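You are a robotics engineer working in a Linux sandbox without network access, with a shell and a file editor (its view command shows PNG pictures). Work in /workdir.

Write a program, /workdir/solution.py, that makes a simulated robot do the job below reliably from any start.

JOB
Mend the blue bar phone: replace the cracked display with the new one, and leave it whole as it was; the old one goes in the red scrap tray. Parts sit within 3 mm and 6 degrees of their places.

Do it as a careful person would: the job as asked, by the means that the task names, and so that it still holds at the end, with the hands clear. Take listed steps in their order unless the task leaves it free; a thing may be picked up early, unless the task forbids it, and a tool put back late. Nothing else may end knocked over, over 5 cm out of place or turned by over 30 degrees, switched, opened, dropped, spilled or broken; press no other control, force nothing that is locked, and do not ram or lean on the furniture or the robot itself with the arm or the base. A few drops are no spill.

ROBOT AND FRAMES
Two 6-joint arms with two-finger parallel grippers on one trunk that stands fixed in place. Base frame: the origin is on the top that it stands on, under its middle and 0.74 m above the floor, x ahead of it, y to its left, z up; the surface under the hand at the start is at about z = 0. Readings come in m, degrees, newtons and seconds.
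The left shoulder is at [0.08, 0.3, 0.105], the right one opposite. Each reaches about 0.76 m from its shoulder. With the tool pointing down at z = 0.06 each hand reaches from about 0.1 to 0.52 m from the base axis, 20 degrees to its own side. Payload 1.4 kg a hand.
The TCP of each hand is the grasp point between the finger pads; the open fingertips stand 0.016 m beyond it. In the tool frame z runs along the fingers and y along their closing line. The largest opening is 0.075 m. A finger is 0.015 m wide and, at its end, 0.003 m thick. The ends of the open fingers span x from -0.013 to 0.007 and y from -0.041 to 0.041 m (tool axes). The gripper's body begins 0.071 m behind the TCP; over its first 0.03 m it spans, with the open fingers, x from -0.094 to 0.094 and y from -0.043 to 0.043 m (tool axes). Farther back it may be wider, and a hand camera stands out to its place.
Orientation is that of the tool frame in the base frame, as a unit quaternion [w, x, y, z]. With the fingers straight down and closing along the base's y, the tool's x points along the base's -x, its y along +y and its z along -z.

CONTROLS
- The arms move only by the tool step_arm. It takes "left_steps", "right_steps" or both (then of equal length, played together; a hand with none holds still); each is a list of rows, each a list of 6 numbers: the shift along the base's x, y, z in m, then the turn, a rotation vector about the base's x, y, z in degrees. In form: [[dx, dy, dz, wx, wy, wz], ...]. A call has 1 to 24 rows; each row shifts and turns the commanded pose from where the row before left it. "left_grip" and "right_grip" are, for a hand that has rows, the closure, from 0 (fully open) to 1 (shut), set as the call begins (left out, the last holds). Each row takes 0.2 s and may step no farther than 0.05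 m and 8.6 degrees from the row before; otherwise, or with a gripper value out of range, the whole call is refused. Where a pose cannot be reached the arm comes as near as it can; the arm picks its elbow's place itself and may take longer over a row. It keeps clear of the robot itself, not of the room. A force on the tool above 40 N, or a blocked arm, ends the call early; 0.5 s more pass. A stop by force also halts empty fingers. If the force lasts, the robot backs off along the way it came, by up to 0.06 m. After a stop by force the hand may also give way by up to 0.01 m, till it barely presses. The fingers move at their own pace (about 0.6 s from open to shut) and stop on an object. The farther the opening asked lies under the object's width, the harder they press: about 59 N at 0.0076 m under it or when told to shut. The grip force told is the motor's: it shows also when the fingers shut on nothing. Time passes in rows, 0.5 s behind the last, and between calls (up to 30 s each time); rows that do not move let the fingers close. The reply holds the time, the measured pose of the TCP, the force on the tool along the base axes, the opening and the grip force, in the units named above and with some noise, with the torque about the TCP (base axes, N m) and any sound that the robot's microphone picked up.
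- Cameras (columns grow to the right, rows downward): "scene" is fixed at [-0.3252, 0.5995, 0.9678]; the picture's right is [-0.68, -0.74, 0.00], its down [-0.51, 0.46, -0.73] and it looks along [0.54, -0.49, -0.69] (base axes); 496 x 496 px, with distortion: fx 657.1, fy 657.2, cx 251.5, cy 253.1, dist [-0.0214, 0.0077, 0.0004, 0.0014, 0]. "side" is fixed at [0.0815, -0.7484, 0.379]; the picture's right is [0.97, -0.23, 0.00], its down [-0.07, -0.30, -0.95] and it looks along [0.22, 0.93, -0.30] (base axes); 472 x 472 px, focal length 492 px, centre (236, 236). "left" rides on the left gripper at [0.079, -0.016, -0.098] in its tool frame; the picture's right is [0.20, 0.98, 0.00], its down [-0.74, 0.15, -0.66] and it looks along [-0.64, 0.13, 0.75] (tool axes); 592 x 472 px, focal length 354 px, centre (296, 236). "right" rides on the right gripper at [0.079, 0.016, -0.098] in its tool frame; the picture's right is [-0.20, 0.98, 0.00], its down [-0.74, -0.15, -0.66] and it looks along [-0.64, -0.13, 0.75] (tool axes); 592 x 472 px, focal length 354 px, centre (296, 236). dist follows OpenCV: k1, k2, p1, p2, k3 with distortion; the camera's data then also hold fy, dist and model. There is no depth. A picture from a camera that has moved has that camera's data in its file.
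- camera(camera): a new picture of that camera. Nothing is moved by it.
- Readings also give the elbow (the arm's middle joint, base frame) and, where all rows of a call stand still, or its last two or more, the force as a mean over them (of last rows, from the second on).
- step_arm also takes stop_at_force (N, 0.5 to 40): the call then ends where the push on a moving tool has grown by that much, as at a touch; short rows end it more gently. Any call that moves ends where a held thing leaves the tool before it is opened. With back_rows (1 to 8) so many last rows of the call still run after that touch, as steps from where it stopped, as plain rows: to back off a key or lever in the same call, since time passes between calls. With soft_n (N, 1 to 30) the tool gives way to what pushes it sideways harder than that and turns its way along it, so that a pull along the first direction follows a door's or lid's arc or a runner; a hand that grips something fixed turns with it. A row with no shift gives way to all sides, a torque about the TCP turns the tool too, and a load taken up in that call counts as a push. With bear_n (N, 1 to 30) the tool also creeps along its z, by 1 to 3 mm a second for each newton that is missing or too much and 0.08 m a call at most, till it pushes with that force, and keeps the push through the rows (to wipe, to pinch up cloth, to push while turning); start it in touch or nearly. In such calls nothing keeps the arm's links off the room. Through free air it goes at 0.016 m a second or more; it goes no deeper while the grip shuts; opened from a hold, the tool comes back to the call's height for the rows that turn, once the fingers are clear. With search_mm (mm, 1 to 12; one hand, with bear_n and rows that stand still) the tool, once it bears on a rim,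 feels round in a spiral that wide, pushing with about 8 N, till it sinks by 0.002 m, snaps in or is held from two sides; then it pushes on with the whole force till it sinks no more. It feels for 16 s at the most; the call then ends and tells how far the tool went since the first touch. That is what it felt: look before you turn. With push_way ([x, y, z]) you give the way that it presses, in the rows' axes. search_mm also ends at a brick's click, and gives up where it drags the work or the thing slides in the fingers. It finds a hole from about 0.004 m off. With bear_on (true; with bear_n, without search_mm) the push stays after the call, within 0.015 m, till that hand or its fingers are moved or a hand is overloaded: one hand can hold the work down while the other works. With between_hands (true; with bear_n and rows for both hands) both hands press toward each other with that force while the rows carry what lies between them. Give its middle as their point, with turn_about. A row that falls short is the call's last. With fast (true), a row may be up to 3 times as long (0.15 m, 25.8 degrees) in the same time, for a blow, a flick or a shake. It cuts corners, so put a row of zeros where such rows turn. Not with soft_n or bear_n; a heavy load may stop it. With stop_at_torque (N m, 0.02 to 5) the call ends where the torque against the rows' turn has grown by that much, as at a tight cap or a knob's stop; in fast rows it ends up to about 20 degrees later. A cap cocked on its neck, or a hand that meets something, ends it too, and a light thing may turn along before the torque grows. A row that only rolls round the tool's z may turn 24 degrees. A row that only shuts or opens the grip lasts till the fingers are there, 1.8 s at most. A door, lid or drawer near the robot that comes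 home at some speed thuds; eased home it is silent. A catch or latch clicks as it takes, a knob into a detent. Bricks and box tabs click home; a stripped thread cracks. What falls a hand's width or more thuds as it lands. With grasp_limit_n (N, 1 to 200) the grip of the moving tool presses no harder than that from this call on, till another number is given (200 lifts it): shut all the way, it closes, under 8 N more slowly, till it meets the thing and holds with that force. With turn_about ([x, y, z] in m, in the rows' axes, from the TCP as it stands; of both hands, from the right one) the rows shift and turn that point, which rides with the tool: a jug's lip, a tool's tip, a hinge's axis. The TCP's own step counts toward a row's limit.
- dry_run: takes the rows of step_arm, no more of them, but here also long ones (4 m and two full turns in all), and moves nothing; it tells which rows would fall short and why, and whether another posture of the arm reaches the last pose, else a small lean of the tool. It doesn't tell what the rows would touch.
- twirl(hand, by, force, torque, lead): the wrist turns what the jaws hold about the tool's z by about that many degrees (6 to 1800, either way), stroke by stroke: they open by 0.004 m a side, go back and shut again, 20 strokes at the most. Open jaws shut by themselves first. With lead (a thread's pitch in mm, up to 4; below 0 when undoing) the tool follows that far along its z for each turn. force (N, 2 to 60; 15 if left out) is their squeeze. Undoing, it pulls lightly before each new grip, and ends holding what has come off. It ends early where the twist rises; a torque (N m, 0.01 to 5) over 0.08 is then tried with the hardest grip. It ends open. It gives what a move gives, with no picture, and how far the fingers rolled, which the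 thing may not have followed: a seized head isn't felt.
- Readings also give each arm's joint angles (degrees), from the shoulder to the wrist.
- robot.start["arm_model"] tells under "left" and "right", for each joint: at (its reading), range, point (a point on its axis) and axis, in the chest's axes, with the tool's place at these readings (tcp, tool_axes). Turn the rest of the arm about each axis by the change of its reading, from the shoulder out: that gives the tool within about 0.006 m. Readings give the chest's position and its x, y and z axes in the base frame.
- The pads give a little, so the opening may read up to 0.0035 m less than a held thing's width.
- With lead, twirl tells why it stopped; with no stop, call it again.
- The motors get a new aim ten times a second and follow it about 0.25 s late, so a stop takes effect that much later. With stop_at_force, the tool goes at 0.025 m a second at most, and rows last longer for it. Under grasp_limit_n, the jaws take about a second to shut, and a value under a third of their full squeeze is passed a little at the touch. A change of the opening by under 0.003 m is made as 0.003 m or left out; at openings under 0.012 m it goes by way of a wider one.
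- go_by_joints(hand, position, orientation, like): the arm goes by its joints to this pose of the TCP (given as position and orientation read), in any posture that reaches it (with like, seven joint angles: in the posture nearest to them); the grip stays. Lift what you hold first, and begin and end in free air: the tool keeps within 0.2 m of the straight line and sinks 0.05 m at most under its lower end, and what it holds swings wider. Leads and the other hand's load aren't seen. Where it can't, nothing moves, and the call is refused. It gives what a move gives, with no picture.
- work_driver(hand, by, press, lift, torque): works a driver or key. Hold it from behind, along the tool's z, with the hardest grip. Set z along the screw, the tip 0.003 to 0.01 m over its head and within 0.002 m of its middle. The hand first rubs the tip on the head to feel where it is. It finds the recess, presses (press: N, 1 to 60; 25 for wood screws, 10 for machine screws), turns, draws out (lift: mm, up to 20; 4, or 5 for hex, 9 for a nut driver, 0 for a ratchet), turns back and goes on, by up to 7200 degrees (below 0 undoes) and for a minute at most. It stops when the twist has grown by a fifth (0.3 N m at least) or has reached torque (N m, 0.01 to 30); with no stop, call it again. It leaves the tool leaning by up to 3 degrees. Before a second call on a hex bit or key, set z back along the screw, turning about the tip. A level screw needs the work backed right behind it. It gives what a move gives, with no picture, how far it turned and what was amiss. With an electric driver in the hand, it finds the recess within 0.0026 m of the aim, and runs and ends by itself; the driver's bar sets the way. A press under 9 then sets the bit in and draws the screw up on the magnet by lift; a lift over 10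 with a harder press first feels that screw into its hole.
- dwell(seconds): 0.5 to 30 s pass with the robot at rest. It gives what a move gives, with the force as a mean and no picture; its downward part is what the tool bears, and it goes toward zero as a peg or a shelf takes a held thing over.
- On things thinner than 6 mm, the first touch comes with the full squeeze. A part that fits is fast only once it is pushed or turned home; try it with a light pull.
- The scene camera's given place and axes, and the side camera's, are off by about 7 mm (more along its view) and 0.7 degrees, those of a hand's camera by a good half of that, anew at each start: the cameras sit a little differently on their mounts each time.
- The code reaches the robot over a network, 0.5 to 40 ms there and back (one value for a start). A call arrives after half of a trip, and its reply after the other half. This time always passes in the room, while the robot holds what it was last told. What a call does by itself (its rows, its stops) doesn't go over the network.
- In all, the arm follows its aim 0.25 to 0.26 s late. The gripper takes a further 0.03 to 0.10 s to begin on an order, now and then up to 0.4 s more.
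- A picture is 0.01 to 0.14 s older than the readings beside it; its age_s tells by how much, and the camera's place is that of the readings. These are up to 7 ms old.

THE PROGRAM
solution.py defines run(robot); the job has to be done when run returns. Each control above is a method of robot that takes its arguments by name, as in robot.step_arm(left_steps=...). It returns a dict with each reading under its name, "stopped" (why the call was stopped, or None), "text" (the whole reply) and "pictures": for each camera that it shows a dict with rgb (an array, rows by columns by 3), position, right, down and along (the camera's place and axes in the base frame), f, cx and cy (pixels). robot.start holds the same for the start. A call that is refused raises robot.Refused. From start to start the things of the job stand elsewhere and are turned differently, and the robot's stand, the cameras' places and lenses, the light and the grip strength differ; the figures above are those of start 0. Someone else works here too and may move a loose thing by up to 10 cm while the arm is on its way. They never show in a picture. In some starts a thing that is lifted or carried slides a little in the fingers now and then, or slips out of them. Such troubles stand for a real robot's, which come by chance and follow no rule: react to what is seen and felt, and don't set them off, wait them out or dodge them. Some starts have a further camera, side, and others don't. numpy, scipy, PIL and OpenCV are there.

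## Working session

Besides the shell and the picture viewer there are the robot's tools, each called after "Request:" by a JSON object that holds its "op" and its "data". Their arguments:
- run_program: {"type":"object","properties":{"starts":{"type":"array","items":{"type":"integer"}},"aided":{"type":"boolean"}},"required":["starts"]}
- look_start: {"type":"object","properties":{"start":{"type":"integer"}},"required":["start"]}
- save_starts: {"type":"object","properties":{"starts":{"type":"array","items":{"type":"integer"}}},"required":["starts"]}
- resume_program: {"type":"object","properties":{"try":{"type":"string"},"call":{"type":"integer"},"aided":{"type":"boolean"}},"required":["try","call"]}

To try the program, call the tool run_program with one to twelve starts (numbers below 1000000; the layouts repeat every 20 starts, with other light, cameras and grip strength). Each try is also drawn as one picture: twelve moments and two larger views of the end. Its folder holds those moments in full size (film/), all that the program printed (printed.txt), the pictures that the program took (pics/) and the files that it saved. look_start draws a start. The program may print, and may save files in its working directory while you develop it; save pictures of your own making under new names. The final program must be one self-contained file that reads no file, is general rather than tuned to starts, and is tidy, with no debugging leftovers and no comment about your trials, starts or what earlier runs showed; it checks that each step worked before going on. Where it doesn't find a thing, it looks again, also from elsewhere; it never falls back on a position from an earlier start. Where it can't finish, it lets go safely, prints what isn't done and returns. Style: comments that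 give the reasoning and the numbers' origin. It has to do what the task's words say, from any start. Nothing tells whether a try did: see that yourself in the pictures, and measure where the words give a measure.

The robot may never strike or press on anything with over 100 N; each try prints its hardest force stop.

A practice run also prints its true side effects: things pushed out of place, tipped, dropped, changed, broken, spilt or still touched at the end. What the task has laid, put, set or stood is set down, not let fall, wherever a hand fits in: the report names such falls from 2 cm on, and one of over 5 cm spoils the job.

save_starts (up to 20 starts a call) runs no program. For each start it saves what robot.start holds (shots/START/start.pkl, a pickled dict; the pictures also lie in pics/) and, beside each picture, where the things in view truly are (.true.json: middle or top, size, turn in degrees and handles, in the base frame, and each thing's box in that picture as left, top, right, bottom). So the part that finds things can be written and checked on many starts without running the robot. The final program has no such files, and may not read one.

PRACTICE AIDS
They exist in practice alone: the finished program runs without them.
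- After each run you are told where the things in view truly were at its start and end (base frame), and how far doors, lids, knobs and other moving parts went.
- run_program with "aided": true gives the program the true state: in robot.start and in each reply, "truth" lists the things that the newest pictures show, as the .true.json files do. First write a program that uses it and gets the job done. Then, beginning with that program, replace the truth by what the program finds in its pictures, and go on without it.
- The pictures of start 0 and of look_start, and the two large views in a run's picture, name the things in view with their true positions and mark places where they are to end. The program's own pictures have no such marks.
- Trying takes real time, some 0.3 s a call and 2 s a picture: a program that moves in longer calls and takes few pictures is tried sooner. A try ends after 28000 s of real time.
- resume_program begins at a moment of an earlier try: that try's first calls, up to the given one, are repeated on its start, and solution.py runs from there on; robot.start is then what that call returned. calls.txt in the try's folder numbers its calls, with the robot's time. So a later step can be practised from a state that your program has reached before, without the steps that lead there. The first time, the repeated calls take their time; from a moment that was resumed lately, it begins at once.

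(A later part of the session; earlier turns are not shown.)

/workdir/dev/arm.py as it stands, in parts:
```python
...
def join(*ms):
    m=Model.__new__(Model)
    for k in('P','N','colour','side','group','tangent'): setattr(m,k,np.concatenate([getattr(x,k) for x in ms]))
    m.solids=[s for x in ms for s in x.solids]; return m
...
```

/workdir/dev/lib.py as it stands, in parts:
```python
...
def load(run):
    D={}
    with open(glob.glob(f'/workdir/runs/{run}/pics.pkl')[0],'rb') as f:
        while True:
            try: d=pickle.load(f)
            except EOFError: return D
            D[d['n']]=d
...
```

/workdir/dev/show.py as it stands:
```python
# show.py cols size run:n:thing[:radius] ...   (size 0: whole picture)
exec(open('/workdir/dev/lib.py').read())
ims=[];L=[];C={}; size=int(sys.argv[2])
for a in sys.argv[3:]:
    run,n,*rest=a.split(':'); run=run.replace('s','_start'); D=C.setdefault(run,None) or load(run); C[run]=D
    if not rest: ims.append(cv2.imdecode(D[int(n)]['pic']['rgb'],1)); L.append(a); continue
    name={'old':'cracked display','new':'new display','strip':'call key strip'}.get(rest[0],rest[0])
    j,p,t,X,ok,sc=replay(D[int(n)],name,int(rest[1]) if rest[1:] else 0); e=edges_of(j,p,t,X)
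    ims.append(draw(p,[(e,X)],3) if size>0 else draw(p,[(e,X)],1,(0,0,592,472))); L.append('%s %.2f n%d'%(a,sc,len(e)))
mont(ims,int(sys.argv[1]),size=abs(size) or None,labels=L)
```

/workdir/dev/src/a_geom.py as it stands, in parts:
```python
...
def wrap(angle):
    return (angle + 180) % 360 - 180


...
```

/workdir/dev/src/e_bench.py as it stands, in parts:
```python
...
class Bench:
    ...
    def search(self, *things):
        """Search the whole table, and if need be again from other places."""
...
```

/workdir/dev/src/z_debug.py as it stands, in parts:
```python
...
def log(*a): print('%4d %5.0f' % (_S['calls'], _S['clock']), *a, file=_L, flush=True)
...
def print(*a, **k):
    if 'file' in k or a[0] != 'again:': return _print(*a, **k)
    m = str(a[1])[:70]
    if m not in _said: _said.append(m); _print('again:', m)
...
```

```bash
cd /workdir/runs; grep -v "reaches\|route str\|would fall\|nudge" 026_start19/log.txt | sed -n '/INJECT/,$p' | cut -c1-190 | head -230
```

```text
 103   195    INJECT drop at row 3 of 13
 106   195 MISHAP the right arm: injected: the held thing left the tool
 106   195 inspect  frame (223 -54 0.0 y8 t0.8) 140.0 3.0
 107   195 park  right
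 112   220    #29 see phone ok 0.66/0.49/25 (256 -84 0.0 y-3 t0.0) derr [1.0 3.6 0.4 0.8 0.1 0.2] true(256 -80 8 y0 t0)
 112   220    #29 see frame ok 0.95/0.93/57 (225 -82 13.3 y7 t5.8) derr [-0.1 0.0 -0.1 0.0 0.0 -0.0] true(222 -75 12 y11 t5)
 114   220    plan right grasp(14 0 18.3 y0 t0.0) -> table (205 20 0.0 y7 t0.0)
 114   220 pick  right frame (14 0 18.3 y0 t0.0)
 114   220 park  left
 119   245    grip [65.3] -> 65.6 at (214 -101 90.2 y7 t5.9)
 120   245    #30 see phone ok 0.94/0.52/25 (256 -84 0.0 y-3 t0.0) derr [-0.3 2.5 1.1 -0.2 0.0 -0.1] true(256 -80 8 y0 t0)
 120   245    #30 see frame ok 0.94/0.86/57 (222 -77 18.6 y7 t4.9) derr [0.0 -0.0 -0.0 -0.0 0.0 -0.0] true(222 -75 12 y11 t5)
 122   252    grip [61.4] -> 61.6 at (234 -74 53.4 y7 t5.4)
 123   252    #31 see phone ok 0.98/0.00/1 (256 -84 0.0 y-3 t0.0) derr [0.3 -1.1 -0.7 -0.1 -0.3 0.2] true(256 -80 8 y0 t0)
 123   252    #31 see frame ok 0.94/0.70/25 (222 -77 18.6 y7 t5.2) derr [-0.0 0.0 0.0 0.0 0.0 -0.0] true(222 -75 12 y11 t5)
 130   258    settle [0.3 -0.2 -0.2 0.1 0.1 -0.1]
 131   259    relax (234 -75 38.3 y7 t5.1)
 132   259    #32 see phone ok 0.98/0.00/1 (256 -84 0.0 y-3 t0.0) derr [0.3 -0.4 -0.3 0.2 0.2 -0.0] true(256 -80 8 y0 t0)
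 132   259    #32 see frame ok 0.93/0.69/25 (222 -77 18.5 y7 t5.1) derr [-0.0 0.0 -0.0 0.0 0.0 0.0] true(222 -75 12 y11 t5)
 133   262    grip [0.0 45.0] -> 50.2 at (234 -76 37.9 y7 t5.0)
 135   263    #33 see frame ok 0.90/0.79/25 in hand [-13.6 0.0 -18.3 -0.8 -0.0 -0.1]
 136   263    plan right grasp(14 -0 18.3 y0 t0.8) -> table (205 20 0.0 y7 t0.0)
 136   263 lay  right frame table (205 20 0.0 y7 t0.0)
 136   263    skim [25 24 24 25 26 27 24 21 16 9 9]
 138   267    #34 see frame ok 0.95/0.74/25 in hand [-13.6 0.0 -18.3 -0.9 0.1 -0.1]
 145   273    touch_down lag 8.0 f [2.0 0.9 3.9] miss [-0.2 0.2 2.0 0.1 -0.0 -0.0]
 147   276    grip [59.2] -> 59.4 at (218 21 21.3 y7 t1.1)
 150   278    #35 see frame ok 0.96/0.51/2 (209 18 0.0 y7 t0.0) derr [1.0 0.5 -1.7 0.3 -0.6 -0.0] true(206 22 0 y11 t0)
 150   278 check  keypad
 153   285    grip [75.0] -> 75.1 at (167 50 57.7 y100 t0.6)
 154   285    #36 see frame ok 0.96/0.29/2 (200 14 0.0 y7 t0.0) derr [-0.1 -0.2 0.7 0.0 0.2 -0.1] true(206 22 0 y11 t0)
 154   285    #36 see keypad ok 1.00/0.00/1 (165 9 7.1 y7 t1.1) derr [-0.0 0.0 0.0 0.0 0.0 0.0] true(171 16 6 y10 t0)
 154   285    misfit keypad [0.63 1.07] [0.16 -0.59 0.60 -1.12 0.17 -0.08] TRUE rel [0.5 0.8 -1.0] tilt 0 z [0.006, 0.013]
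 154   285    judge keypad frame TRUE rel [0.5 0.8 -1.0] tilt 0 z [0.006, 0.013]
 154   285 check  call key strip
 157   287    #37 see frame ok 0.98/0.00/1 (201 14 0.0 y7 t0.0) derr [-0.1 -0.5 0.0 -0.3 -0.1 0.0] true(206 22 0 y11 t0)
 157   287    #37 see call ke ok 0.99/0.46/2 (194 25 8.7 y7 t3.3) derr [-0.0 0.0 -0.0 -0.0 0.0 -0.0] true(198 34 6 y10 t2)
 157   287    misfit call ke [12.33 2.83] [0.65 12.30 2.19 -0.63 -3.27 -0.21] TRUE rel [0.4 13.3 -1.0] tilt 2 z [0.006, 0.014]
 157   287    judge call key strip table TRUE rel [0.4 13.3 -1.0] tilt 2 z [0.006, 0.014]
 157   287 check  earpiece
 160   290    #38 see frame ok 1.00/0.42/2 (201 18 0.0 y7 t0.0) derr [0.0 0.3 0.3 0.3 -0.0 0.0] true(206 22 0 y11 t0)
 160   290    #38 see earpiec ok 0.66/0.63/25 (253 22 12.3 y7 t3.0) derr [-0.0 0.0 -0.0 0.0 0.0 0.0] true(256 32 6 y10 t0)
 160   290    misfit earpiec [2.07 6.37] [-0.31 -2.05 5.85 -2.97 -0.19 -0.13] TRUE rel [-1.1 0.3 -1.0] tilt 0 z [0.006, 0.011]
 160   290    judge earpiece table TRUE rel [-1.1 0.3 -1.0] tilt 0 z [0.006, 0.011]
 162   290    plan right grasp(-0 0 18.0 y0 t0.0) -> frame (195 17 6.5 y7 t0.0)
 162   290 pick  right call key strip (-0 0 18.0 y0 t0.0)
 165   298    grip [55.8] -> 55.9 at (181 -3 85.0 y7 t3.6)
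 166   298    #39 see frame ok 1.00/0.49/2 (207 15 0.0 y7 t0.0) derr [0.1 -0.5 -0.2 -0.8 0.1 0.2] true(206 22 0 y11 t0)
 166   298    #39 see call ke ok 0.96/0.63/4 (200 28 7.8 y8 t1.8) derr [0.0 -0.0 0.0 -0.0 -0.0 -0.0] true(198 34 6 y10 t2)
 168   302    grip [51.8] -> 52.1 at (200 26 40.6 y8 t2.2)
 169   302    #40 see frame ok 0.99/0.00/1 (207 17 0.0 y7 t0.0) derr [0.6 -0.2 -1.3 0.2 -0.3 -0.1] true(206 22 0 y11 t0)
 169   302    #40 see call ke ok 0.95/0.59/25 (199 30 7.4 y7 t2.1) derr [0.0 0.0 0.0 0.0 -0.0 0.0] true(198 34 6 y10 t2)
 173   306    settle [-0.5 0.2 0.0 0.0 0.1 -0.2]
 174   307    relax (199 29 25.7 y7 t2.3)
 175   307    #41 see frame ok 0.98/0.00/1 (207 18 0.0 y7 t0.0) derr [0.2 -0.2 -0.6 -0.0 -0.1 -0.0] true(206 22 0 y11 t0)
 175   307    #41 see call ke ok 0.95/0.69/25 (200 30 6.7 y6 t3.3) derr [0.0 0.0 0.0 0.0 -0.0 0.0] true(198 34 6 y10 t2)
 179   310    settle [0.2 0.5 0.2 0.1 0.2 0.0]
 180   311    relax (200 30 25.5 y6 t3.5)
 181   311    #42 see frame ok 0.98/0.00/1 (207 18 0.0 y7 t0.0) derr [-0.1 0.5 -0.1 0.3 0.0 -0.0] true(206 22 0 y11 t0)
 181   311    #42 see call ke ok 0.93/0.58/25 (200 30 6.7 y6 t2.7) derr [-0.0 0.0 -0.0 0.0 0.0 -0.0] true(198 34 6 y10 t2)
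 182   312    settle [0.5 -0.0 0.4 0.0 0.3 0.0]
 183   313    relax (201 30 25.2 y6 t3.0)
 184   313    #43 see frame ok 0.96/0.00/1 (207 18 0.0 y8 t0.0) derr [-0.2 -0.3 -0.2 -0.1 0.1 -0.0] true(207 23 0 y11 t0)
 184   313    #43 see call ke ok 0.98/0.60/20 (200 30 6.8 y6 t2.1) derr [0.0 0.0 0.0 0.0 -0.0 -0.0] true(199 34 6 y10 t2)
 185   316    grip [0.0 15.0] -> 41.3 at (201 29 25.2 y6 t2.9)
 187   317    #44 see call ke ok 0.94/0.62/25 in hand [-1.9 0.1 -16.6 0.4 -2.6 -0.3]
 188   317    plan right grasp(3 0 16.5 y0 t2.6) -> frame (201 17 6.5 y8 t0.0)
 188   317 insert  right call key strip
 188   317    skim [19 19 19]
 190   319    #45 see frame ok 0.95/0.00/1 (208 17 0.0 y7 t0.0) derr [-0.5 -0.2 0.5 -0.2 0.2 0.1] true(207 23 0 y11 t0)
 190   319    #45 see call ke ok 0.90/0.51/25 in hand [-1.9 0.2 -16.5 0.6 -3.0 -0.1]
 192   320    #46 see frame ok 0.95/0.00/3 (209 17 0.0 y7 t0.0) derr [0.3 -0.2 0.1 -0.2 0.0 0.0] true(207 23 0 y11 t0)
 192   320    #46 see call ke ok 0.96/0.00/4 in hand [-2.0 0.2 -16.5 1.0 -2.1 0.1]
 195   323    settle [-0.4 -0.1 -1.4 -0.1 0.0 -0.1]
 200   326    touch_down lag 4.7 f [0.1 -0.8 -0.6] miss [-0.3 -0.3 1.8 -0.0 -0.1 -0.1]
 201   326    #47 see frame ok 0.97/0.00/1 (208 17 0.0 y8 t0.0) derr [0.1 -0.1 0.4 0.1 0.1 -0.1] true(207 23 0 y11 t0)
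 201   326    #47 see call ke ok 0.93/0.84/25 in hand [-0.1 -0.1 -18.8 0.1 -0.8 -0.6]
 201   326    misfit call ke [3.05 0.60] [2.63 -1.63 -0.12 -0.85 1.26 -1.15] TRUE rel [2.5 -2.4 -2.0] tilt 1 z [0.007, 0.014]
 207   332    settle [-0.4 0.4 1.1 0.2 -0.1 0.2]
 209   333    touch_down lag 4.9 f [0.6 1.5 0.2] miss [0.6 0.8 6.7 0.1 -0.2 0.0]
 210   333    #48 see frame ok 0.97/0.00/1 (208 17 0.0 y8 t0.0) derr [-0.1 0.2 -0.2 0.1 -0.0 -0.0] true(207 23 0 y11 t0)
 210   333    #48 see call ke ok 0.97/0.00/4 in hand [-1.9 0.2 -16.7 0.7 -1.6 -0.1]
 210   333    misfit call ke [1.75 9.04] [-1.53 1.27 8.61 0.80 -1.02 0.59] TRUE rel [-0.1 0.2 -1.0] tilt 3 z [0.013, 0.021]
 216   338    settle [0.0 0.3 -0.8 0.1 0.0 -0.0]
 220   341    touch_down lag 4.2 f [1.5 2.4 0.7] miss [1.2 0.4 3.5 0.2 0.0 -0.1]
 221   341    #49 see frame ok 0.98/0.00/1 (209 17 0.0 y7 t0.0) derr [0.0 -0.1 0.1 -0.1 -0.1 0.0] true(207 23 0 y11 t0)
 221   341    #49 see call ke ok 0.94/0.49/25 in hand [-0.4 -0.1 -18.5 0.0 -0.8 -0.5]
 221   341    misfit call ke [2.11 2.07] [2.00 0.18 1.76 -0.58 0.77 -0.31] TRUE rel [1.9 -0.2 -1.0] tilt 2 z [0.009, 0.016]
 224   344    settle [0.0 -0.3 0.9 0.1 -0.0 0.2]
 232   350    touch_down lag 5.9 f [0.6 1.0 3.2] miss [-0.3 0.1 0.3 0.1 -0.0 0.1]
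 233   350    #50 see frame ok 0.97/0.00/1 (207 18 0.0 y8 t0.0) derr [0.3 -0.0 0.3 0.2 -0.0 -0.1] true(207 23 0 y11 t0)
 233   350    #50 see call ke ok 0.90/0.56/25 in hand [-0.4 -0.2 -18.6 -1.0 -0.3 -1.3]
 233   350    misfit call ke [1.74 0.90] [1.36 -1.44 0.54 -0.87 0.37 -1.02] TRUE rel [0.5 -2.0 -1.0] tilt 2 z [0.007, 0.015]
 237   353    settle [-0.4 0.0 -0.7 0.2 -0.1 0.3]
 243   358    touch_down lag 4.2 f [0.4 1.5 0.4] miss [0.1 -0.2 0.9 0.0 0.1 0.0]
 244   358    #51 see frame ok 0.97/0.00/1 (209 18 0.0 y7 t0.0) derr [-0.1 0.3 0.0 0.1 -0.1 0.0] true(207 22 0 y11 t0)
 244   358    #51 see call ke ok 0.82/0.66/25 in hand [0.0 -0.2 -19.1 -1.0 -0.7 -1.4]
 244   358    misfit call ke [1.12 0.62] [-0.84 1.10 0.52 0.10 -0.45 0.11] TRUE rel [-1.9 1.5 0.0] tilt 3 z [0.007, 0.015]
 247   360    settle [0.5 -0.4 0.9 -0.2 -0.2 -0.1]
 256   367    touch_down lag 5.7 f [-1.2 -1.1 1.1] miss [-0.6 0.9 0.0 0.2 -0.1 0.2]
 257   367    #52 see frame ok 1.00/0.00/1 (208 18 0.0 y8 t0.0) derr [0.5 -0.2 -0.1 -0.1 -0.2 -0.0] true(207 22 0 y11 t0)
 257   367    #52 see call ke ok 0.99/0.00/1 in hand [-0.2 -0.1 -18.7 -0.5 -0.1 -0.9]
 257   367    misfit call ke [0.82 0.57] [0.60 0.54 0.28 0.66 0.39 0.61] TRUE rel [0.1 1.1 0.0] tilt 3 z [0.007, 0.015]
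 264   373    settle [0.5 -0.6 -1.0 -0.1 -0.1 -0.2]
 269   376    touch_down lag 4.8 f [-0.1 0.6 0.1] miss [0.7 0.6 0.5 0.3 -0.4 0.0]
 270   376    #53 see frame ok 0.95/0.00/1 (209 18 0.0 y7 t0.0) derr [-0.6 0.4 0.1 0.2 0.3 0.0] true(207 22 0 y11 t0)
 270   376    #53 see call ke ok 0.81/0.58/25 in hand [-0.8 -0.0 -18.0 -0.1 -0.2 -0.5]
 270   376    misfit call ke [1.14 1.59] [-0.95 1.02 1.23 0.90 -0.25 0.52] TRUE rel [-0.9 1.3 0.0] tilt 3 z [0.007, 0.015]
 277   382    settle [-0.2 -0.4 -1.3 -0.3 0.1 0.0]
 282   386    touch_down lag 5.1 f [1.3 1.8 1.5] miss [-0.4 1.2 0.8 0.4 -0.1 0.1]
 283   386    #54 see frame ok 0.96/0.00/1 (207 17 0.0 y7 t0.0) derr [0.2 -0.3 0.1 -0.2 0.0 0.0] true(207 22 0 y11 t0)
 283   386    #54 see call ke ok 0.94/0.51/25 in hand [-0.0 -0.2 -19.0 -0.9 0.0 -1.3]
 283   386    misfit call ke [2.36 0.38] [2.09 1.47 -0.09 -0.72 0.19 -0.74] TRUE rel [1.1 1.0 -1.0] tilt 3 z [0.007, 0.015]
 288   390    settle [-0.3 0.6 0.8 0.1 0.0 -0.0]
 298   397    touch_down lag 6.6 f [0.6 1.1 2.2] miss [0.3 -0.3 0.0 0.1 0.0 -0.1]
 299   397    #55 see frame ok 0.95/0.00/1 (208 17 0.0 y7 t0.0) derr [0.2 0.1 0.2 -0.0 -0.2 0.0] true(207 22 0 y11 t0)
 299   397    #55 see call ke ok 0.81/0.69/25 in hand [-0.8 -0.1 -18.1 -0.5 -0.3 -0.8]
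 299   397    misfit call ke [1.31 1.40] [-1.12 -0.79 1.17 0.47 -0.45 0.52] TRUE rel [-1.4 -1.6 0.0] tilt 3 z [0.007, 0.015]
 303   401    settle [0.5 -0.3 1.2 0.1 0.0 -0.2]
 310   406    touch_down lag 7.8 f [0.4 0.0 1.8] miss [0.1 0.1 0.9 0.1 -0.1 0.0]
 311   406    #56 see frame ok 0.98/0.00/1 (208 17 0.0 y7 t0.0) derr [-0.1 0.3 -0.1 0.2 0.1 -0.0] true(207 21 0 y11 t0)
 311   406    #56 see call ke ok 0.99/0.00/1 in hand [-0.3 -0.1 -18.6 -0.4 0.1 -0.7]
 311   406    misfit call ke [1.44 0.38] [0.67 1.43 0.21 0.33 0.36 0.08] TRUE rel [0.3 2.1 -1.0] tilt 3 z [0.007, 0.015]
 312   408 MISHAP the call key strip does not go in
 313   408    plan right grasp(0 -0 18.6 y1 t0.4) -> frame (202 16 6.5 y7 t0.0)
 313   408 insert  right call key strip
 313   408    skim [19 19]
 315   409    #57 see frame ok 0.99/0.00/1 (207 17 0.0 y8 t0.0) derr [-0.1 -0.5 -0.8 -0.3 0.1 0.0] true(207 21 0 y11 t0)
 315   409    #57 see call ke ok 0.95/0.62/25 in hand [-2.5 0.3 -15.8 -0.5 -1.2 -0.8]
 317   410    #58 see frame ok 0.98/0.00/1 (208 16 0.0 y7 t0.0) derr [0.0 -0.0 0.5 -0.1 -0.1 0.1] true(207 21 0 y11 t0)
 317   410    #58 see call ke ok 0.97/0.00/1 in hand [-2.2 0.2 -16.3 -0.6 -1.2 -0.9]
 322   414    settle [-0.2 0.1 0.1 -0.1 -0.2 0.1]
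 327   418    touch_down lag 4.4 f [0.1 -0.7 0.8] miss [0.3 -0.2 2.9 0.1 -0.0 -0.0]
 328   418    #59 see frame ok 0.99/0.00/1 (208 17 0.0 y7 t0.0) derr [0.1 0.2 -0.2 0.2 -0.0 -0.0] true(207 21 0 y11 t0)
 328   418    #59 see call ke ok 0.82/0.71/25 in hand [-0.5 -0.2 -18.4 -1.1 -0.6 -1.4]
 328   418    misfit call ke [2.47 0.72] [2.19 -0.72 0.58 -0.19 0.56 -0.78] TRUE rel [1.9 -0.2 -1.0] tilt 2 z [0.007, 0.015]
 331   421    settle [0.4 0.1 -0.0 0.1 -0.0 0.0]
 340   427    touch_down lag 6.5 f [-1.8 -1.2 1.7] miss [0.2 -1.0 -0.0 0.0 -0.0 -0.1]
 341   427    #60 see frame ok 0.99/0.00/1 (209 17 0.0 y7 t0.0) derr [-0.1 0.3 0.7 0.2 0.0 -0.0] true(207 21 0 y11 t0)
 341   427    #60 see call ke ok 0.81/0.57/25 in hand [-0.1 -0.2 -18.9 -1.2 -0.7 -1.3]
 341   427    misfit call ke [0.74 0.27] [-0.36 -0.73 0.19 0.17 -0.20 0.12] TRUE rel [-1.3 -0.6 0.0] tilt 3 z [0.007, 0.015]
 347   433    settle [0.3 -0.3 0.3 0.1 -0.1 0.0]
 352   436    touch_down lag 5.4 f [-2.3 -1.5 0.9] miss [0.1 -0.9 0.5 -0.2 0.1 -0.1]
 353   436    #61 see frame ok 0.97/0.00/1 (208 17 0.0 y7 t0.0) derr [0.1 0.2 -0.3 0.1 -0.0 0.0] true(207 21 0 y11 t0)
 353   436    #61 see call ke ok 0.95/0.61/25 in hand [-1.2 -0.1 -17.6 -1.1 -0.2 -1.3]
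 353   436    misfit call ke [0.82 1.67] [-0.79 -0.70 1.57 -0.05 0.66 -0.06] TRUE rel [-1.3 -0.6 0.0] tilt 2 z [0.007, 0.015]
 359   441    settle [0.0 0.3 -0.5 -0.1 -0.2 0.1]
 364   445    touch_down lag 6.4 f [-0.7 -1.2 0.7] miss [-0.6 -0.5 1.5 -0.1 0.2 -0.1]
 365   445    #62 see frame ok 0.98/0.00/1 (208 17 0.0 y7 t0.0) derr [-0.1 -0.2 0.5 -0.1 0.1 -0.0] true(207 21 0 y11 t0)
 365   445    #62 see call ke ok 0.99/0.00/3 in hand [0.1 -0.2 -19.2 -1.0 -0.2 -1.2]
 365   445    misfit call ke [1.38 0.35] [0.55 -1.37 0.30 -0.06 0.26 -0.03] TRUE rel [-0.3 -0.8 0.0] tilt 3 z [0.007, 0.015]
 370   449    settle [-0.2 -0.5 -1.1 -0.3 0.2 -0.0]
 374   452    touch_down lag 4.5 f [-2.2 -3.2 0.9] miss [0.3 0.5 0.3 0.3 0.0 0.3]
 375   452    #63 see frame ok 0.98/0.00/1 (208 17 0.0 y7 t0.0) derr [0.2 -0.1 -0.4 -0.1 -0.1 -0.0] true(207 21 0 y11 t0)
 375   452    #63 see call ke ok 0.97/0.78/4 in hand [-1.0 -0.1 -17.7 -0.9 -0.5 -1.2]
 375   452    misfit call ke [1.06 1.52] [-0.48 1.03 1.37 0.30 -0.36 0.22] TRUE rel [-0.9 1.3 0.0] tilt 3 z [0.007, 0.015]
 378   455    settle [-0.5 0.2 0.9 -0.0 -0.1 -0.0]
 387   461    touch_down lag 6.6 f [-0.7 -3.7 0.5] miss [-0.6 -0.2 1.3 -0.0 -0.0 0.2]
 388   461    #64 see frame ok 0.98/0.00/1 (207 17 0.0 y7 t0.0) derr [0.2 0.0 0.0 0.1 -0.0 -0.0] true(207 21 0 y11 t0)
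 388   461    #64 see call ke ok 0.90/0.54/25 in hand [-0.9 -0.1 -17.9 -1.2 0.2 -1.4]
 388   461    misfit call ke [0.82 1.24] [0.67 -0.81 1.07 -0.24 0.65 -0.03] TRUE rel [0.9 -0.0 0.0] tilt 3 z [0.007, 0.015]
 397   468    settle [0.5 1.1 0.2 0.2 0.2 -0.1]
 402   472    touch_down lag 5.4 f [0.9 0.1 1.6] miss [0.4 0.1 1.3 0.1 -0.2 -0.0]
 403   472    #65 see frame ok 0.97/0.00/2 (209 17 0.0 y7 t0.0) derr [-0.1 0.1 -0.1 -0.0 0.1 0.0] true(207 21 0 y11 t0)
 403   472    #65 see call ke ok 0.79/0.58/25 in hand [-0.7 -0.2 -18.2 -1.1 -0.3 -1.3]
 403   472    misfit call ke [0.84 1.00] [-0.75 0.04 0.88 0.13 -0.58 0.25] TRUE rel [-1.1 0.4 0.0] tilt 3 z [0.007, 0.015]
 405   474    settle [-0.4 0.6 1.3 0.2 -0.6 -0.1]
 413   480    touch_down lag 4.7 f [0.3 1.0 1.9] miss [-0.6 0.1 1.0 -0.1 -0.0 0.1]
 414   480    #66 see frame ok 0.97/0.00/1 (208 17 0.0 y7 t0.0) derr [0.3 -0.2 -0.2 -0.1 -0.1 -0.0] true(207 21 0 y11 t0)
 414   480    #66 see call ke ok 0.97/0.00/1 in hand [-0.6 -0.1 -18.3 -0.9 0.0 -1.0]
 414   480    misfit call ke [0.59 0.76] [0.46 0.33 0.68 0.16 0.20 0.37] TRUE rel [-0.1 0.2 0.0] tilt 3 z [0.007, 0.015]
 415   481    settle [-0.4 0.4 -0.9 -0.1 0.3 0.5]
 424   488    touch_down lag 5.9 f [0.5 0.0 2.4] miss [-0.0 0.4 0.6 0.1 -0.1 0.1]
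 425   488    #67 see frame ok 0.98/0.00/1 (208 17 0.0 y7 t0.0) derr [-0.2 -0.0 -0.0 -0.0 0.2 -0.0] true(207 21 0 y11 t0)
 425   488    #67 see call ke ok 0.82/0.47/25 in hand [-0.7 -0.2 -18.1 -1.2 -0.4 -1.3]
 425   488    misfit call ke [0.75 0.88] [-0.06 -0.72 0.75 -0.25 -0.37 -0.30] TRUE rel [-0.3 -0.8 0.0] tilt 3 z [0.007, 0.015]
 427   490    settle [0.3 -0.4 1.1 -0.2 -0.4 -0.2]
 435   496    touch_down lag 4.9 f [1.0 0.6 1.6] miss [-0.6 0.7 0.6 -0.0 -0.0 0.0]
 436   496    #68 see frame ok 0.97/0.00/1 (208 17 0.0 y8 t0.0) derr [0.1 -0.1 0.3 -0.1 -0.1 0.0] true(207 21 0 y11 t0)
 436   496    #68 see call ke ok 0.94/0.60/25 in hand [-0.7 -0.1 -18.1 -1.3 -0.5 -1.4]
 436   496    misfit call ke [1.92 0.99] [-0.26 1.91 0.86 -0.24 -0.25 -0.13] TRUE rel [-0.7 2.3 0.0] tilt 3 z [0.007, 0.015]
 437   497 MISHAP the call key strip does not go in
 438   497    plan right grasp(1 -0 18.1 y1 t1.4) -> frame (202 16 6.5 y8 t0.0)
 438   497 insert  right call key strip
 438   497    skim [19 19]
 440   499    #69 see frame ok 0.97/0.00/1 (208 16 0.0 y7 t0.0) derr [-0.3 0.1 -0.5 -0.1 0.1 0.1] true(207 21 0 y11 t0)
 440   499    #69 see call ke ok 0.97/0.00/1 in hand [-1.9 0.1 -16.7 -1.6 -1.2 -1.5]
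 442   500    #70 see frame ok 0.98/0.00/1 (209 16 0.0 y7 t0.0) derr [0.2 -0.4 -0.3 -0.3 -0.2 0.0] true(207 21 0 y11 t0)
 442   500    #70 see call ke ok 0.97/0.00/1 in hand [-2.2 0.2 -16.2 -1.5 -1.2 -1.5]
 443   500    settle [0.3 0.3 1.1 0.1 0.2 0.2]
 447   503    touch_down lag 5.3 f [-0.9 -0.8 0.7] miss [-0.3 -0.3 2.8 -0.1 0.1 0.2]
 448   503    #71 see frame ok 0.97/0.00/1 (209 17 0.0 y7 t0.0) derr [-0.1 0.4 0.3 0.3 0.1 -0.1] true(207 21 0 y11 t0)
 448   503    #71 see call ke ok 0.88/0.63/25 in hand [-1.3 0.1 -17.4 0.3 -1.0 0.1]
 448   503    misfit call ke [1.02 2.73] [0.41 -0.64 1.93 2.04 0.44 1.67] TRUE rel [0.7 -1.0 0.0] tilt 2 z [0.007, 0.016]
 455   509    settle [0.4 0.6 -0.1 0.2 -0.0 0.2]
 464   516    touch_down lag 7.3 f [-1.0 0.5 1.2] miss [0.5 0.3 1.0 0.1 -0.0 0.1]
 465   516    #72 see frame ok 0.95/0.00/1 (208 16 0.0 y7 t0.0) derr [-0.0 0.4 0.2 0.2 0.0 0.0] true(207 21 0 y11 t0)
 465   516    #72 see call ke ok 0.94/0.84/25 in hand [0.3 -0.2 -19.3 -0.3 -0.3 -0.4]
 465   516    misfit call ke [2.50 0.93] [2.38 0.56 -0.74 -0.30 0.63 -0.31] TRUE rel [1.1 1.0 -1.0] tilt 2 z [0.007, 0.014]
 470   520    settle [-0.0 -0.0 -0.1 -0.1 -0.1 -0.1]
 475   524    touch_down lag 4.2 f [-0.7 -1.5 1.0] miss [-0.5 -1.2 -0.2 -0.1 0.1 -0.1]
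 476   524    #73 see frame ok 0.97/0.00/1 (209 17 0.0 y7 t0.0) derr [-0.1 0.2 0.2 0.1 0.0 -0.0] true(207 21 0 y11 t0)
 476   524    #73 see call ke ok 0.78/0.52/25 in hand [-0.5 -0.1 -18.4 -0.4 -0.3 -0.6]
 476   524    misfit call ke [1.89 0.95] [-1.84 -1.03 0.88 -0.11 0.23 -0.13] TRUE rel [-2.2 -0.4 -1.0] tilt 2 z [0.007, 0.015]
 479   527    settle [0.3 0.6 1.4 0.2 -0.2 -0.0]
 486   532    touch_down lag 4.4 f [-1.7 -0.4 0.9] miss [0.1 -0.2 0.3 -0.3 0.2 -0.0]
 487   532    #74 see frame ok 0.97/0.00/1 (209 16 0.0 y7 t0.0) derr [0.0 -0.1 -0.0 -0.1 -0.0 0.0] true(207 21 0 y11 t0)
 487   532    #74 see call ke ok 0.79/0.52/25 in hand [-0.7 -0.1 -18.2 -0.7 0.0 -0.7]
 487   532    misfit call ke [0.68 0.75] [-0.26 -0.64 0.48 -0.57 0.50 -0.29] TRUE rel [-0.3 -0.8 -1.0] tilt 2 z [0.007, 0.014]
 491   535    settle [0.4 0.4 1.1 0.2 -0.2 0.1]
 500   542    touch_down lag 8.6 f [1.8 3.1 2.6] miss [-0.1 1.3 0.8 0.3 -0.1 -0.0]
 501   542    #75 see frame ok 0.95/0.00/4 (207 17 0.0 y8 t0.0) derr [-0.5 -0.3 -0.1 -0.1 0.0 -0.0] true(207 21 0 y11 t0)
 501   542    #75 see call ke ok 0.96/0.00/3 in hand [0.7 -0.4 -19.9 -1.2 -0.3 -1.2]
 501   542    misfit call ke [2.78 1.19] [2.47 0.80 -1.00 -0.38 -0.39 -0.84] TRUE rel [1.1 1.0 -1.0] tilt 3 z [0.007, 0.015]
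 504   545    settle [0.6 -0.3 -0.1 -0.1 -0.2 0.1]
 514   552    touch_down lag 7.8 f [1.3 1.1 2.5] miss [-0.0 0.0 -0.0 0.3 -0.1 -0.1]
 515   552    #76 see frame ok 0.96/0.00/1 (208 17 0.0 y7 t0.0) derr [0.0 0.3 -0.1 0.1 -0.1 0.0] true(207 21 0 y11 t0)
 515   552    #76 see call ke ok 0.81/0.60/25 in hand [-0.4 -0.2 -18.6 -1.2 -0.5 -1.1]
 515   552    misfit call ke [1.86 1.47] [-1.77 0.86 1.22 0.51 -0.46 0.25] TRUE rel [-2.0 0.5 0.0] tilt 3 z [0.007, 0.016]
 521   557    settle [0.3 -0.1 -0.4 -0.2 0.0 0.0]
 527   561    touch_down lag 6.0 f [-0.2 0.1 1.8] miss [0.1 0.2 0.5 0.2 0.1 0.0]
 528   561    #77 see frame ok 0.91/0.69/25 (208 17 0.0 y7 t0.0) derr [-0.6 0.5 0.4 0.3 0.3 -0.0] true(207 21 0 y11 t0)
 528   561    #77 see call ke ok 0.81/0.63/25 in hand [-0.7 -0.1 -18.1 -0.9 -0.0 -0.9]
 528   561    misfit call ke [0.93 1.74] [-0.88 0.04 1.34 0.79 0.88 0.13] TRUE rel [-1.3 -0.6 0.0] tilt 2 z [0.007, 0.015]
 533   566    settle [-0.2 0.1 0.5 0.1 -0.1 0.0]
 540   571    touch_down lag 8.0 f [0.8 0.9 4.1] miss [0.3 0.8 0.9 0.2 -0.1 0.0]
 541   571    #78 see frame ok 0.90/0.69/25 (207 17 0.0 y8 t0.0) derr [0.2 -0.1 0.0 -0.0 -0.0 -0.0] true(207 21 0 y11 t0)
 541   571    #78 see call ke ok 0.89/0.88/25 in hand [0.4 -0.3 -19.5 -1.5 -0.3 -1.4]
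 541   571    misfit call ke [2.99 0.56] [2.68 0.99 -0.35 -0.45 -0.39 -0.86] TRUE rel [1.1 1.0 0.0] tilt 3 z [0.007, 0.015]
 546   576    settle [0.2 -0.5 -0.1 0.0 0.2 0.1]
```

```bash
cd /workdir/runs; for r in 018_start13 020_start28 020_start29 025_start13 025_start28; do echo "== $r"; grep -v "reaches\|route str\|would fall\|nudge" $r/log.txt | grep -B5 -A9 "left the tool" | cut -c1-170; done
```

```text
== 018_start13
  71   155    grip [0.0 45.0] -> 50.3 at (294 -129 33.6 y1 t0.2)
  72   156    !! None ['heard: pop']
  73   156    #29 see frame ok 0.97/0.00/1 in hand [8.7 -0.1 -17.4 0.1 0.1 0.1]
  73   156    plan right grasp(-9 0 17.4 y-0 t0.1) -> table (232 5 0.0 y31 t0.0)
  73   156 lay  right frame table (232 5 0.0 y31 t0.0)
  74   160    !! stopped in row 7 (right hand): the held thing left the tool; the commanded pose is now the measured one []
  74   160 MISHAP the right arm: stopped in row 7 (right hand): the held thing left the tool; the commanded pose is now the measured one
  74   160 inspect  frame 140.0 3.0
  74   160 park  right
  79   174    #30 see phone NO 0.58/0.42/25 (303 -129 0.0 y1 t0.0) derr [0.0 0.0 0.0 0.0 0.0 0.0] true(306 -130 8 y0 t0)
  79   174    #30 see frame ok 0.87/0.61/57 (237 -154 18.2 y4 t15.7) derr [-1.1 -2.5 -3.6 -0.1 0.9 -0.4] true(250 -131 0 y6 t17)
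  79   174    plan right grasp(-10 0 18.3 y0 t0.0) -> table (226 -1 0.0 y36 t0.0)
  79   174 pick  right frame (-10 0 18.3 y0 t0.0)
  79   174 park  left
  84   194    grip [65.3] -> 65.0 at (185 -172 87.1 y4 t15.8)
  85   194    #31 see frame ok 0.95/0.71/57 (248 -130 17.7 y7 t16.8) derr [-0.4 -0.3 0.1 -0.4 0.1 0.1] true(250 -131 0 y6 t17)
== 020_start28
 136   245    #35 see phone ok 0.95/0.64/17 (360 -141 0.0 y-3 t0.0) derr [0.2 0.6 -0.1 0.0 -0.1 0.1] true(356 -130 8 y0 t0)
 137   249    grip [0.0 22.0] -> 39.1 at (387 -141 36.3 y-3 t9.9)
 139   250    #36 see cracked ok 0.97/0.00/1 in hand [-0.1 -0.1 -19.9 -0.1 -9.8 0.1]
 139   250    plan right grasp(4 0 19.6 y-0 t9.8) -> table (154 14 0.0 y90 t0.0)
 139   250 lay  right cracked display table (154 14 0.0 y90 t0.0)
 140   260    !! stopped in row 6 (right hand): the held thing left the tool; the commanded pose is now the measured one []
 140   260 MISHAP the right arm: stopped in row 6 (right hand): the held thing left the tool; the commanded pose is now the measured one
 140   260 inspect  cracked display 140.0 3.0
 143   268    grip [75.0] -> 75.0 at (215 -220 134.3 y40 t0.2)
 144   268    #37 see phone ok 0.74/0.50/25 (360 -141 0.0 y-3 t0.0) derr [-5.5 11.8 -0.7 0.1 0.2 0.1] true(356 -130 8 y0 t0)
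 144   268    #37 see cracked ok 0.83/0.55/89 (334 -138 18.6 y2 t2.0) derr [-0.0 -0.0 -0.0 -0.0 0.0 -0.0] true(333 -127 16 y4 t0)
 144   268    plan right grasp(-0 0 18.9 y0 t0.0) -> table (259 29 0.0 y60 t0.0)
 144   268 pick  right cracked display (-0 0 18.9 y0 t0.0)
 146   287    grip [53.6] -> 54.0 at (310 -155 92.1 y2 t2.1)
 147   287    #38 see cracked ok 0.97/0.56/2 (333 -130 16.9 y1 t1.3) derr [-0.3 -0.1 0.6 -0.0 0.0 0.0] true(333 -127 16 y4 t0)
 149   289    #39 see cracked ok 0.97/0.55/2 (332 -127 16.5 y1 t0.7) derr [0.0 0.2 0.2 0.1 -0.0 0.0] true(333 -127 16 y4 t0)
--
 268   448    #61 see frame ok 0.96/0.00/1 (325 -40 0.0 y-3 t0.0) derr [-0.1 0.2 -0.1 0.0 -0.0 0.0] true(321 -28 0 y0 t0)
 269   450    grip [0.0 45.0] -> 50.3 at (314 -39 18.0 y-3 t0.2)
 271   451    #62 see frame ok 0.81/0.63/25 in hand [10.5 -0.6 -17.6 0.1 0.2 0.3]
 271   451    plan right grasp(-11 1 17.6 y-0 t0.2) -> phone (360 -141 16.3 y-3 t0.0)
 271   451 insert  right frame
 272   455    !! stopped in row 10 (right hand): the held thing left the tool; the commanded pose is now the measured one []
 272   455 MISHAP the right arm: stopped in row 10 (right hand): the held thing left the tool; the commanded pose is now the measured one
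 272   455 inspect  frame 140.0 3.0
 274   462    grip [75.0] -> 74.7 at (232 -205 135.2 y40 t0.1)
 275   462    #63 see phone ok 0.74/0.46/25 (360 -141 0.0 y-3 t0.0) derr [-1.2 9.5 -0.3 0.8 -0.4 0.0] true(356 -130 8 y0 t0)
 275   462    #63 see frame NO 0.65/0.63/57 (324 -128 0.0 y0 t0.4) derr [0.0 0.0 0.0 0.0 0.0 0.0] true(321 -92 0 y3 t22)
 278   470    #64 see phone ok 0.77/0.50/25 (360 -141 0.0 y-3 t0.0) derr [1.4 2.2 0.5 -0.3 0.3 -0.3] true(356 -130 8 y0 t0)
 278   470    #64 see frame ok 0.93/0.63/57 (328 -102 10.0 y-1 t22.1) derr [-0.0 0.0 -0.0 0.0 0.0 0.0] true(321 -92 0 y3 t22)
 278   470    plan left grasp(-7 0 18.9 y0 t10.0) -> table (292 26 0.0 y0 t0.0)
 278   470 pick  left frame (-7 0 18.9 y0 t10.0)
 278   470 park  right
== 020_start29
 277   483    #62 see frame ok 0.99/0.00/1 (221 -25 0.0 y-2 t0.0) derr [0.2 0.2 -0.4 0.1 -0.1 -0.0] true(218 -20 0 y0 t0)
 278   485    grip [0.0 45.0] -> 50.3 at (211 -24 17.7 y-2 t0.1)
 280   486    #63 see frame ok 0.90/0.64/25 in hand [10.0 0.3 -17.0 -0.5 0.5 -0.5]
 280   486    plan right grasp(-10 -1 16.9 y0 t0.7) -> phone (257 -136 16.3 y-2 t0.0)
 280   486 insert  right frame
 281   491    !! stopped in row 15 (right hand): the held thing left the tool; the commanded pose is now the measured one []
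 281   491 MISHAP the right arm: stopped in row 15 (right hand): the held thing left the tool; the commanded pose is now the measured one
 281   491 inspect  frame 140.0 3.0
 283   497    grip [75.0] -> 75.0 at (196 -189 134.6 y40 t0.2)
 284   497    #64 see phone ok 0.69/0.40/25 (257 -136 0.0 y-2 t0.0) derr [-4.1 0.0 2.1 0.1 0.6 -0.0] true(256 -130 8 y0 t0)
 284   497    #64 see frame NO 0.61/0.60/45 (256 -137 0.0 y-2 t0.3) derr [0.0 0.0 0.0 0.0 0.0 0.0] true(249 -118 11 y1 t8)
 287   505    #65 see phone ok 0.67/0.53/25 (257 -136 0.0 y-2 t0.0) derr [0.9 3.4 -0.7 -0.0 -0.4 -0.1] true(256 -130 8 y0 t0)
 287   505    #65 see frame ok 0.67/0.60/45 (254 -124 20.4 y0 t6.6) derr [0.0 0.0 -0.0 0.0 0.0 0.0] true(249 -118 11 y1 t8)
 287   505    plan right grasp(-10 0 18.3 y0 t0.0) -> phone (257 -136 16.3 y-2 t0.0)
 287   505 pick  right frame (-10 0 18.3 y0 t0.0)
 289   512    grip [65.3] -> 65.0 at (225 -137 94.1 y0 t6.4)
== 025_start13
 238   259    grip [0.0 22.0] -> 43.1 at (206 49 18.8 y-61 t0.2)
 240   261    #41 see cracked ok 0.96/0.00/1 in hand [0.7 -0.1 -18.6 -0.1 0.1 89.9]
 241   261    plan left grasp(0 1 18.6 y-90 t0.1) -> tray (158 226 4.0 y4 t0.0)
 241   261 lay  left cracked display tray (158 226 4.0 y4 t0.0)
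 241   261    skim [6 7 7 7 7 8 8 8 8 9 9 9 19 30 30 30 30 30 24 18 12 15 31 31 31 31 31]
 242   266    !! stopped in row 24 (left hand): the held thing left the tool; the commanded pose is now the measured one []
 242   266 MISHAP the left arm: stopped in row 24 (left hand): the held thing left the tool; the commanded pose is now the measured one
 242   266 inspect  cracked display (213 226 0.0 y15 t0.4) 140.0 3.0
 243   266 park  left
 248   285    grip [75.0] -> 75.0 at (180 29 133.1 y80 t0.3)
 249   285    #42 see cracked ok 0.84/0.80/89 (229 225 0.0 y23 t0.0) derr [0.9 -0.0 -2.4 -0.8 -0.6 0.3] true(236 227 0 y21 t0)
 252   285    plan left grasp(0 0 19.0 y-90 t0.0) -> tray (168 236 4.0 y4 t0.0)
 252   285 pick  left cracked display (0 0 19.0 y-90 t0.0)
 252   285 park  right
 255   299    grip [10.0] -> 10.1 at (191 401 144.5 y35 t0.1)
 258   307    grip [57.9] -> 57.6 at (215 232 74.2 y-67 t0.3)
== 025_start28
 311   374    grip [0.0 22.0] -> 43.1 at (126 -52 19.5 y43 t9.9)
 313   376    #50 see new dis ok 0.94/0.79/25 in hand [0.0 -0.2 -19.6 -7.3 -6.7 89.9]
 314   376    plan right grasp(0 -3 19.3 y-90 t8.9) -> phone (384 -141 16.3 y-2 t0.0)
 314   376 insert  right new display
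 314   376    skim [7 7 8 8 9 9 9 9 9 9 9 9 9 9 9 9 9 9 9 10 10 10 10 18 27 28 28 29 29 30 30]
 316   387    !! stopped in row 17 (right hand): the held thing left the tool; the commanded pose is now the measured one []
 316   387 MISHAP the right arm: stopped in row 17 (right hand): the held thing left the tool; the commanded pose is now the measured one
 316   387 check  keypad
 320   397    grip [75.0] -> 74.7 at (250 -207 53.5 y80 t0.1)
 321   397    #51 see frame ok 0.96/0.17/2 (279 -250 0.0 y-2 t0.0) derr [1.3 -0.6 4.0 -0.4 -1.2 0.1] true(276 -233 0 y0 t0)
 321   397    #51 see keypad ok 0.99/0.00/1 (243 -249 7.2 y-2 t2.1) derr [-0.0 0.0 -0.0 0.0 0.0 0.0] true(241 -233 6 y0 t0)
 321   397    misfit keypad [0.35 1.68] [0.12 -0.26 0.74 -2.03 -0.61 -0.22] TRUE rel [1.0 0.0 0.0] tilt 0 z [0.006, 0.013]
 321   397    judge keypad frame TRUE rel [1.0 0.0 0.0] tilt 0 z [0.006, 0.013]
 321   397 check  call key strip
 324   400    #52 see frame ok 0.98/0.00/1 (279 -247 0.0 y-2 t0.0) derr [0.7 0.5 0.0 0.6 -0.4 -0.1] true(276 -233 0 y0 t0)
 324   400    #52 see call ke ok 0.92/0.67/25 (273 -247 7.4 y-2 t3.1) derr [-0.0 -0.0 0.0 -0.0 0.0 0.0] true(270 -233 6 y0 t0)
```

```bash
cd /workdir/dev; cat > /tmp/tp.py <<'E'
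exec(open('/workdir/dev/lib.py').read())
for run,ns in (('018_start13',(30,31,32,33)),('020_start28',(63,64,65,66)),('020_start29',(64,65,66,67)),('026_start18',None),('026_start22',None)):
    D=load(run)
    if ns is None:
        import re
        L=open(f'/workdir/runs/{run}/log.txt').read().split('INJECT')[1]; n0=int(re.search(r'#(\d+)',L).group(1)); ns=range(n0+1,n0+4)
    for n in ns:
        if n not in D: continue
        T=D[n]['truth']; print(run,n,' | '.join('%s %s y%d t%d z%s'%(k[:9],(np.array(T[k]['centre'][:2])*1e3).round(),wrap(T[k]['yaw']+90),T[k]['tilt'],(np.array(T[k]['foot_top_z'])*1e3).round()) for k in ('rear housing','steel inner frame','number keypad','call key strip','earpiece') if k in T))
E
python3 /tmp/tp.py; python3 show.py 3 0 018s13:31 020s28:65 020s29:66
```

```text
018_start13 30 rear hous [ 306. -130.] y0 t0 z[ 8. 19.] | steel inn [ 250. -131.] y6 t17 z[ 0. 41.] | number ke [ 213. -135.] y6 t17 z[ 7. 25.] | call key  [ 242. -132.] y6 t17 z[19. 30.] | earpiece [ 255. -129.] y5 t4 z[25. 30.]
018_start13 31 rear hous [ 306. -130.] y0 t0 z[ 8. 19.] | steel inn [ 250. -131.] y6 t17 z[ 0. 41.] | number ke [ 213. -135.] y6 t17 z[ 7. 25.] | call key  [ 242. -132.] y6 t17 z[19. 30.] | earpiece [ 255. -129.] y5 t4 z[25. 30.]
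018_start13 32 rear hous [ 306. -130.] y0 t0 z[ 8. 19.] | steel inn [ 250. -131.] y6 t17 z[ 0. 41.] | number ke [ 213. -135.] y6 t17 z[ 7. 25.] | call key  [ 242. -132.] y6 t17 z[19. 30.] | earpiece [ 255. -129.] y5 t4 z[25. 30.]
018_start13 33 rear hous [ 306. -130.] y0 t0 z[ 8. 19.] | steel inn [ 250. -131.] y6 t17 z[ 0. 41.] | number ke [ 213. -135.] y6 t17 z[ 7. 25.] | call key  [ 242. -132.] y6 t17 z[19. 30.] | earpiece [ 255. -129.] y5 t4 z[25. 30.]
020_start28 63 rear hous [ 356. -130.] y0 t0 z[ 8. 19.] | steel inn [321. -92.] y3 t22 z[ 0. 30.] | number ke [285. -91.] y2 t21 z[ 8. 30.] | call key  [314. -89.] y2 t22 z[ 9. 31.] | earpiece [372. -86.] y2 t22 z[15. 27.]
020_start28 64 rear hous [ 356. -130.] y0 t0 z[ 8. 19.] | steel inn [321. -92.] y3 t22 z[ 0. 30.] | number ke [285. -91.] y2 t21 z[ 8. 30.] | call key  [314. -89.] y2 t22 z[ 9. 31.] | earpiece [372. -86.] y2 t22 z[15. 27.]
020_start28 65 rear hous [ 356. -130.] y0 t0 z[ 8. 19.] | steel inn [321. -92.] y3 t22 z[ 0. 30.] | number ke [285. -91.] y2 t21 z[ 8. 30.] | call key  [314. -89.] y2 t22 z[ 9. 31.] | earpiece [372. -86.] y2 t22 z[15. 27.]
020_start28 66 rear hous [ 356. -130.] y0 t0 z[ 8. 19.] | steel inn [321. -92.] y3 t22 z[ 0. 30.] | number ke [285. -91.] y2 t21 z[ 8. 30.] | call key  [314. -89.] y2 t22 z[ 9. 31.] | earpiece [372. -86.] y2 t22 z[15. 27.]
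020_start29 64 rear hous [ 256. -130.] y0 t0 z[ 8. 19.] | steel inn [ 249. -118.] y1 t8 z[11. 32.] | number ke [ 213. -120.] y1 t9 z[18. 34.] | call key  [ 243. -117.] y1 t8 z[21. 33.] | earpiece [ 300. -116.] y1 t8 z[26. 34.]
020_start29 65 rear hous [ 256. -130.] y0 t0 z[ 8. 19.] | steel inn [ 249. -118.] y1 t8 z[11. 32.] | number ke [ 213. -120.] y1 t9 z[18. 34.] | call key  [ 243. -117.] y1 t8 z[21. 33.] | earpiece [ 300. -116.] y1 t8 z[26. 34.]
020_start29 66 rear hous [ 256. -130.] y0 t0 z[ 8. 19.] | steel inn [ 249. -118.] y1 t8 z[11. 32.] | number ke [ 213. -120.] y1 t9 z[18. 34.] | call key  [ 243. -117.] y1 t8 z[21. 33.] | earpiece [ 300. -116.] y1 t8 z[26. 34.]
020_start29 67 rear hous [ 256. -130.] y0 t0 z[ 8. 19.] | steel inn [ 249. -118.] y1 t8 z[11. 32.] | number ke [ 213. -120.] y1 t9 z[18. 34.] | call key  [ 243. -117.] y1 t8 z[21. 33.] | earpiece [ 300. -116.] y1 t8 z[26. 34.]
026_start22 32 rear hous [ 306. -130.] y0 t0 z[ 8. 19.] | steel inn [220. -12.] y68 t15 z[ 0. 39.] | number ke [206. -46.] y68 t15 z[ 7. 25.] | call key  [218. -19.] y67 t15 z[18. 30.] | earpiece [237.  -4.] y34 t90 z[ 3. 25.]
026_start22 33 rear hous [ 306. -130.] y0 t0 z[ 8. 19.] | steel inn [220. -12.] y68 t15 z[ 0. 39.] | number ke [206. -46.] y68 t15 z[ 7. 25.] | call key  [218. -19.] y67 t15 z[18. 30.] | earpiece [237.  -4.] y34 t90 z[ 3. 25.]
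026_start22 34 rear hous [ 306. -130.] y0 t0 z[ 8. 19.] | steel inn [220. -12.] y68 t15 z[ 0. 39.] | number ke [206. -46.] y68 t15 z[ 7. 25.] | call key  [218. -19.] y67 t15 z[18. 30.] | earpiece [237.  -4.] y34 t90 z[ 3. 25.]
```

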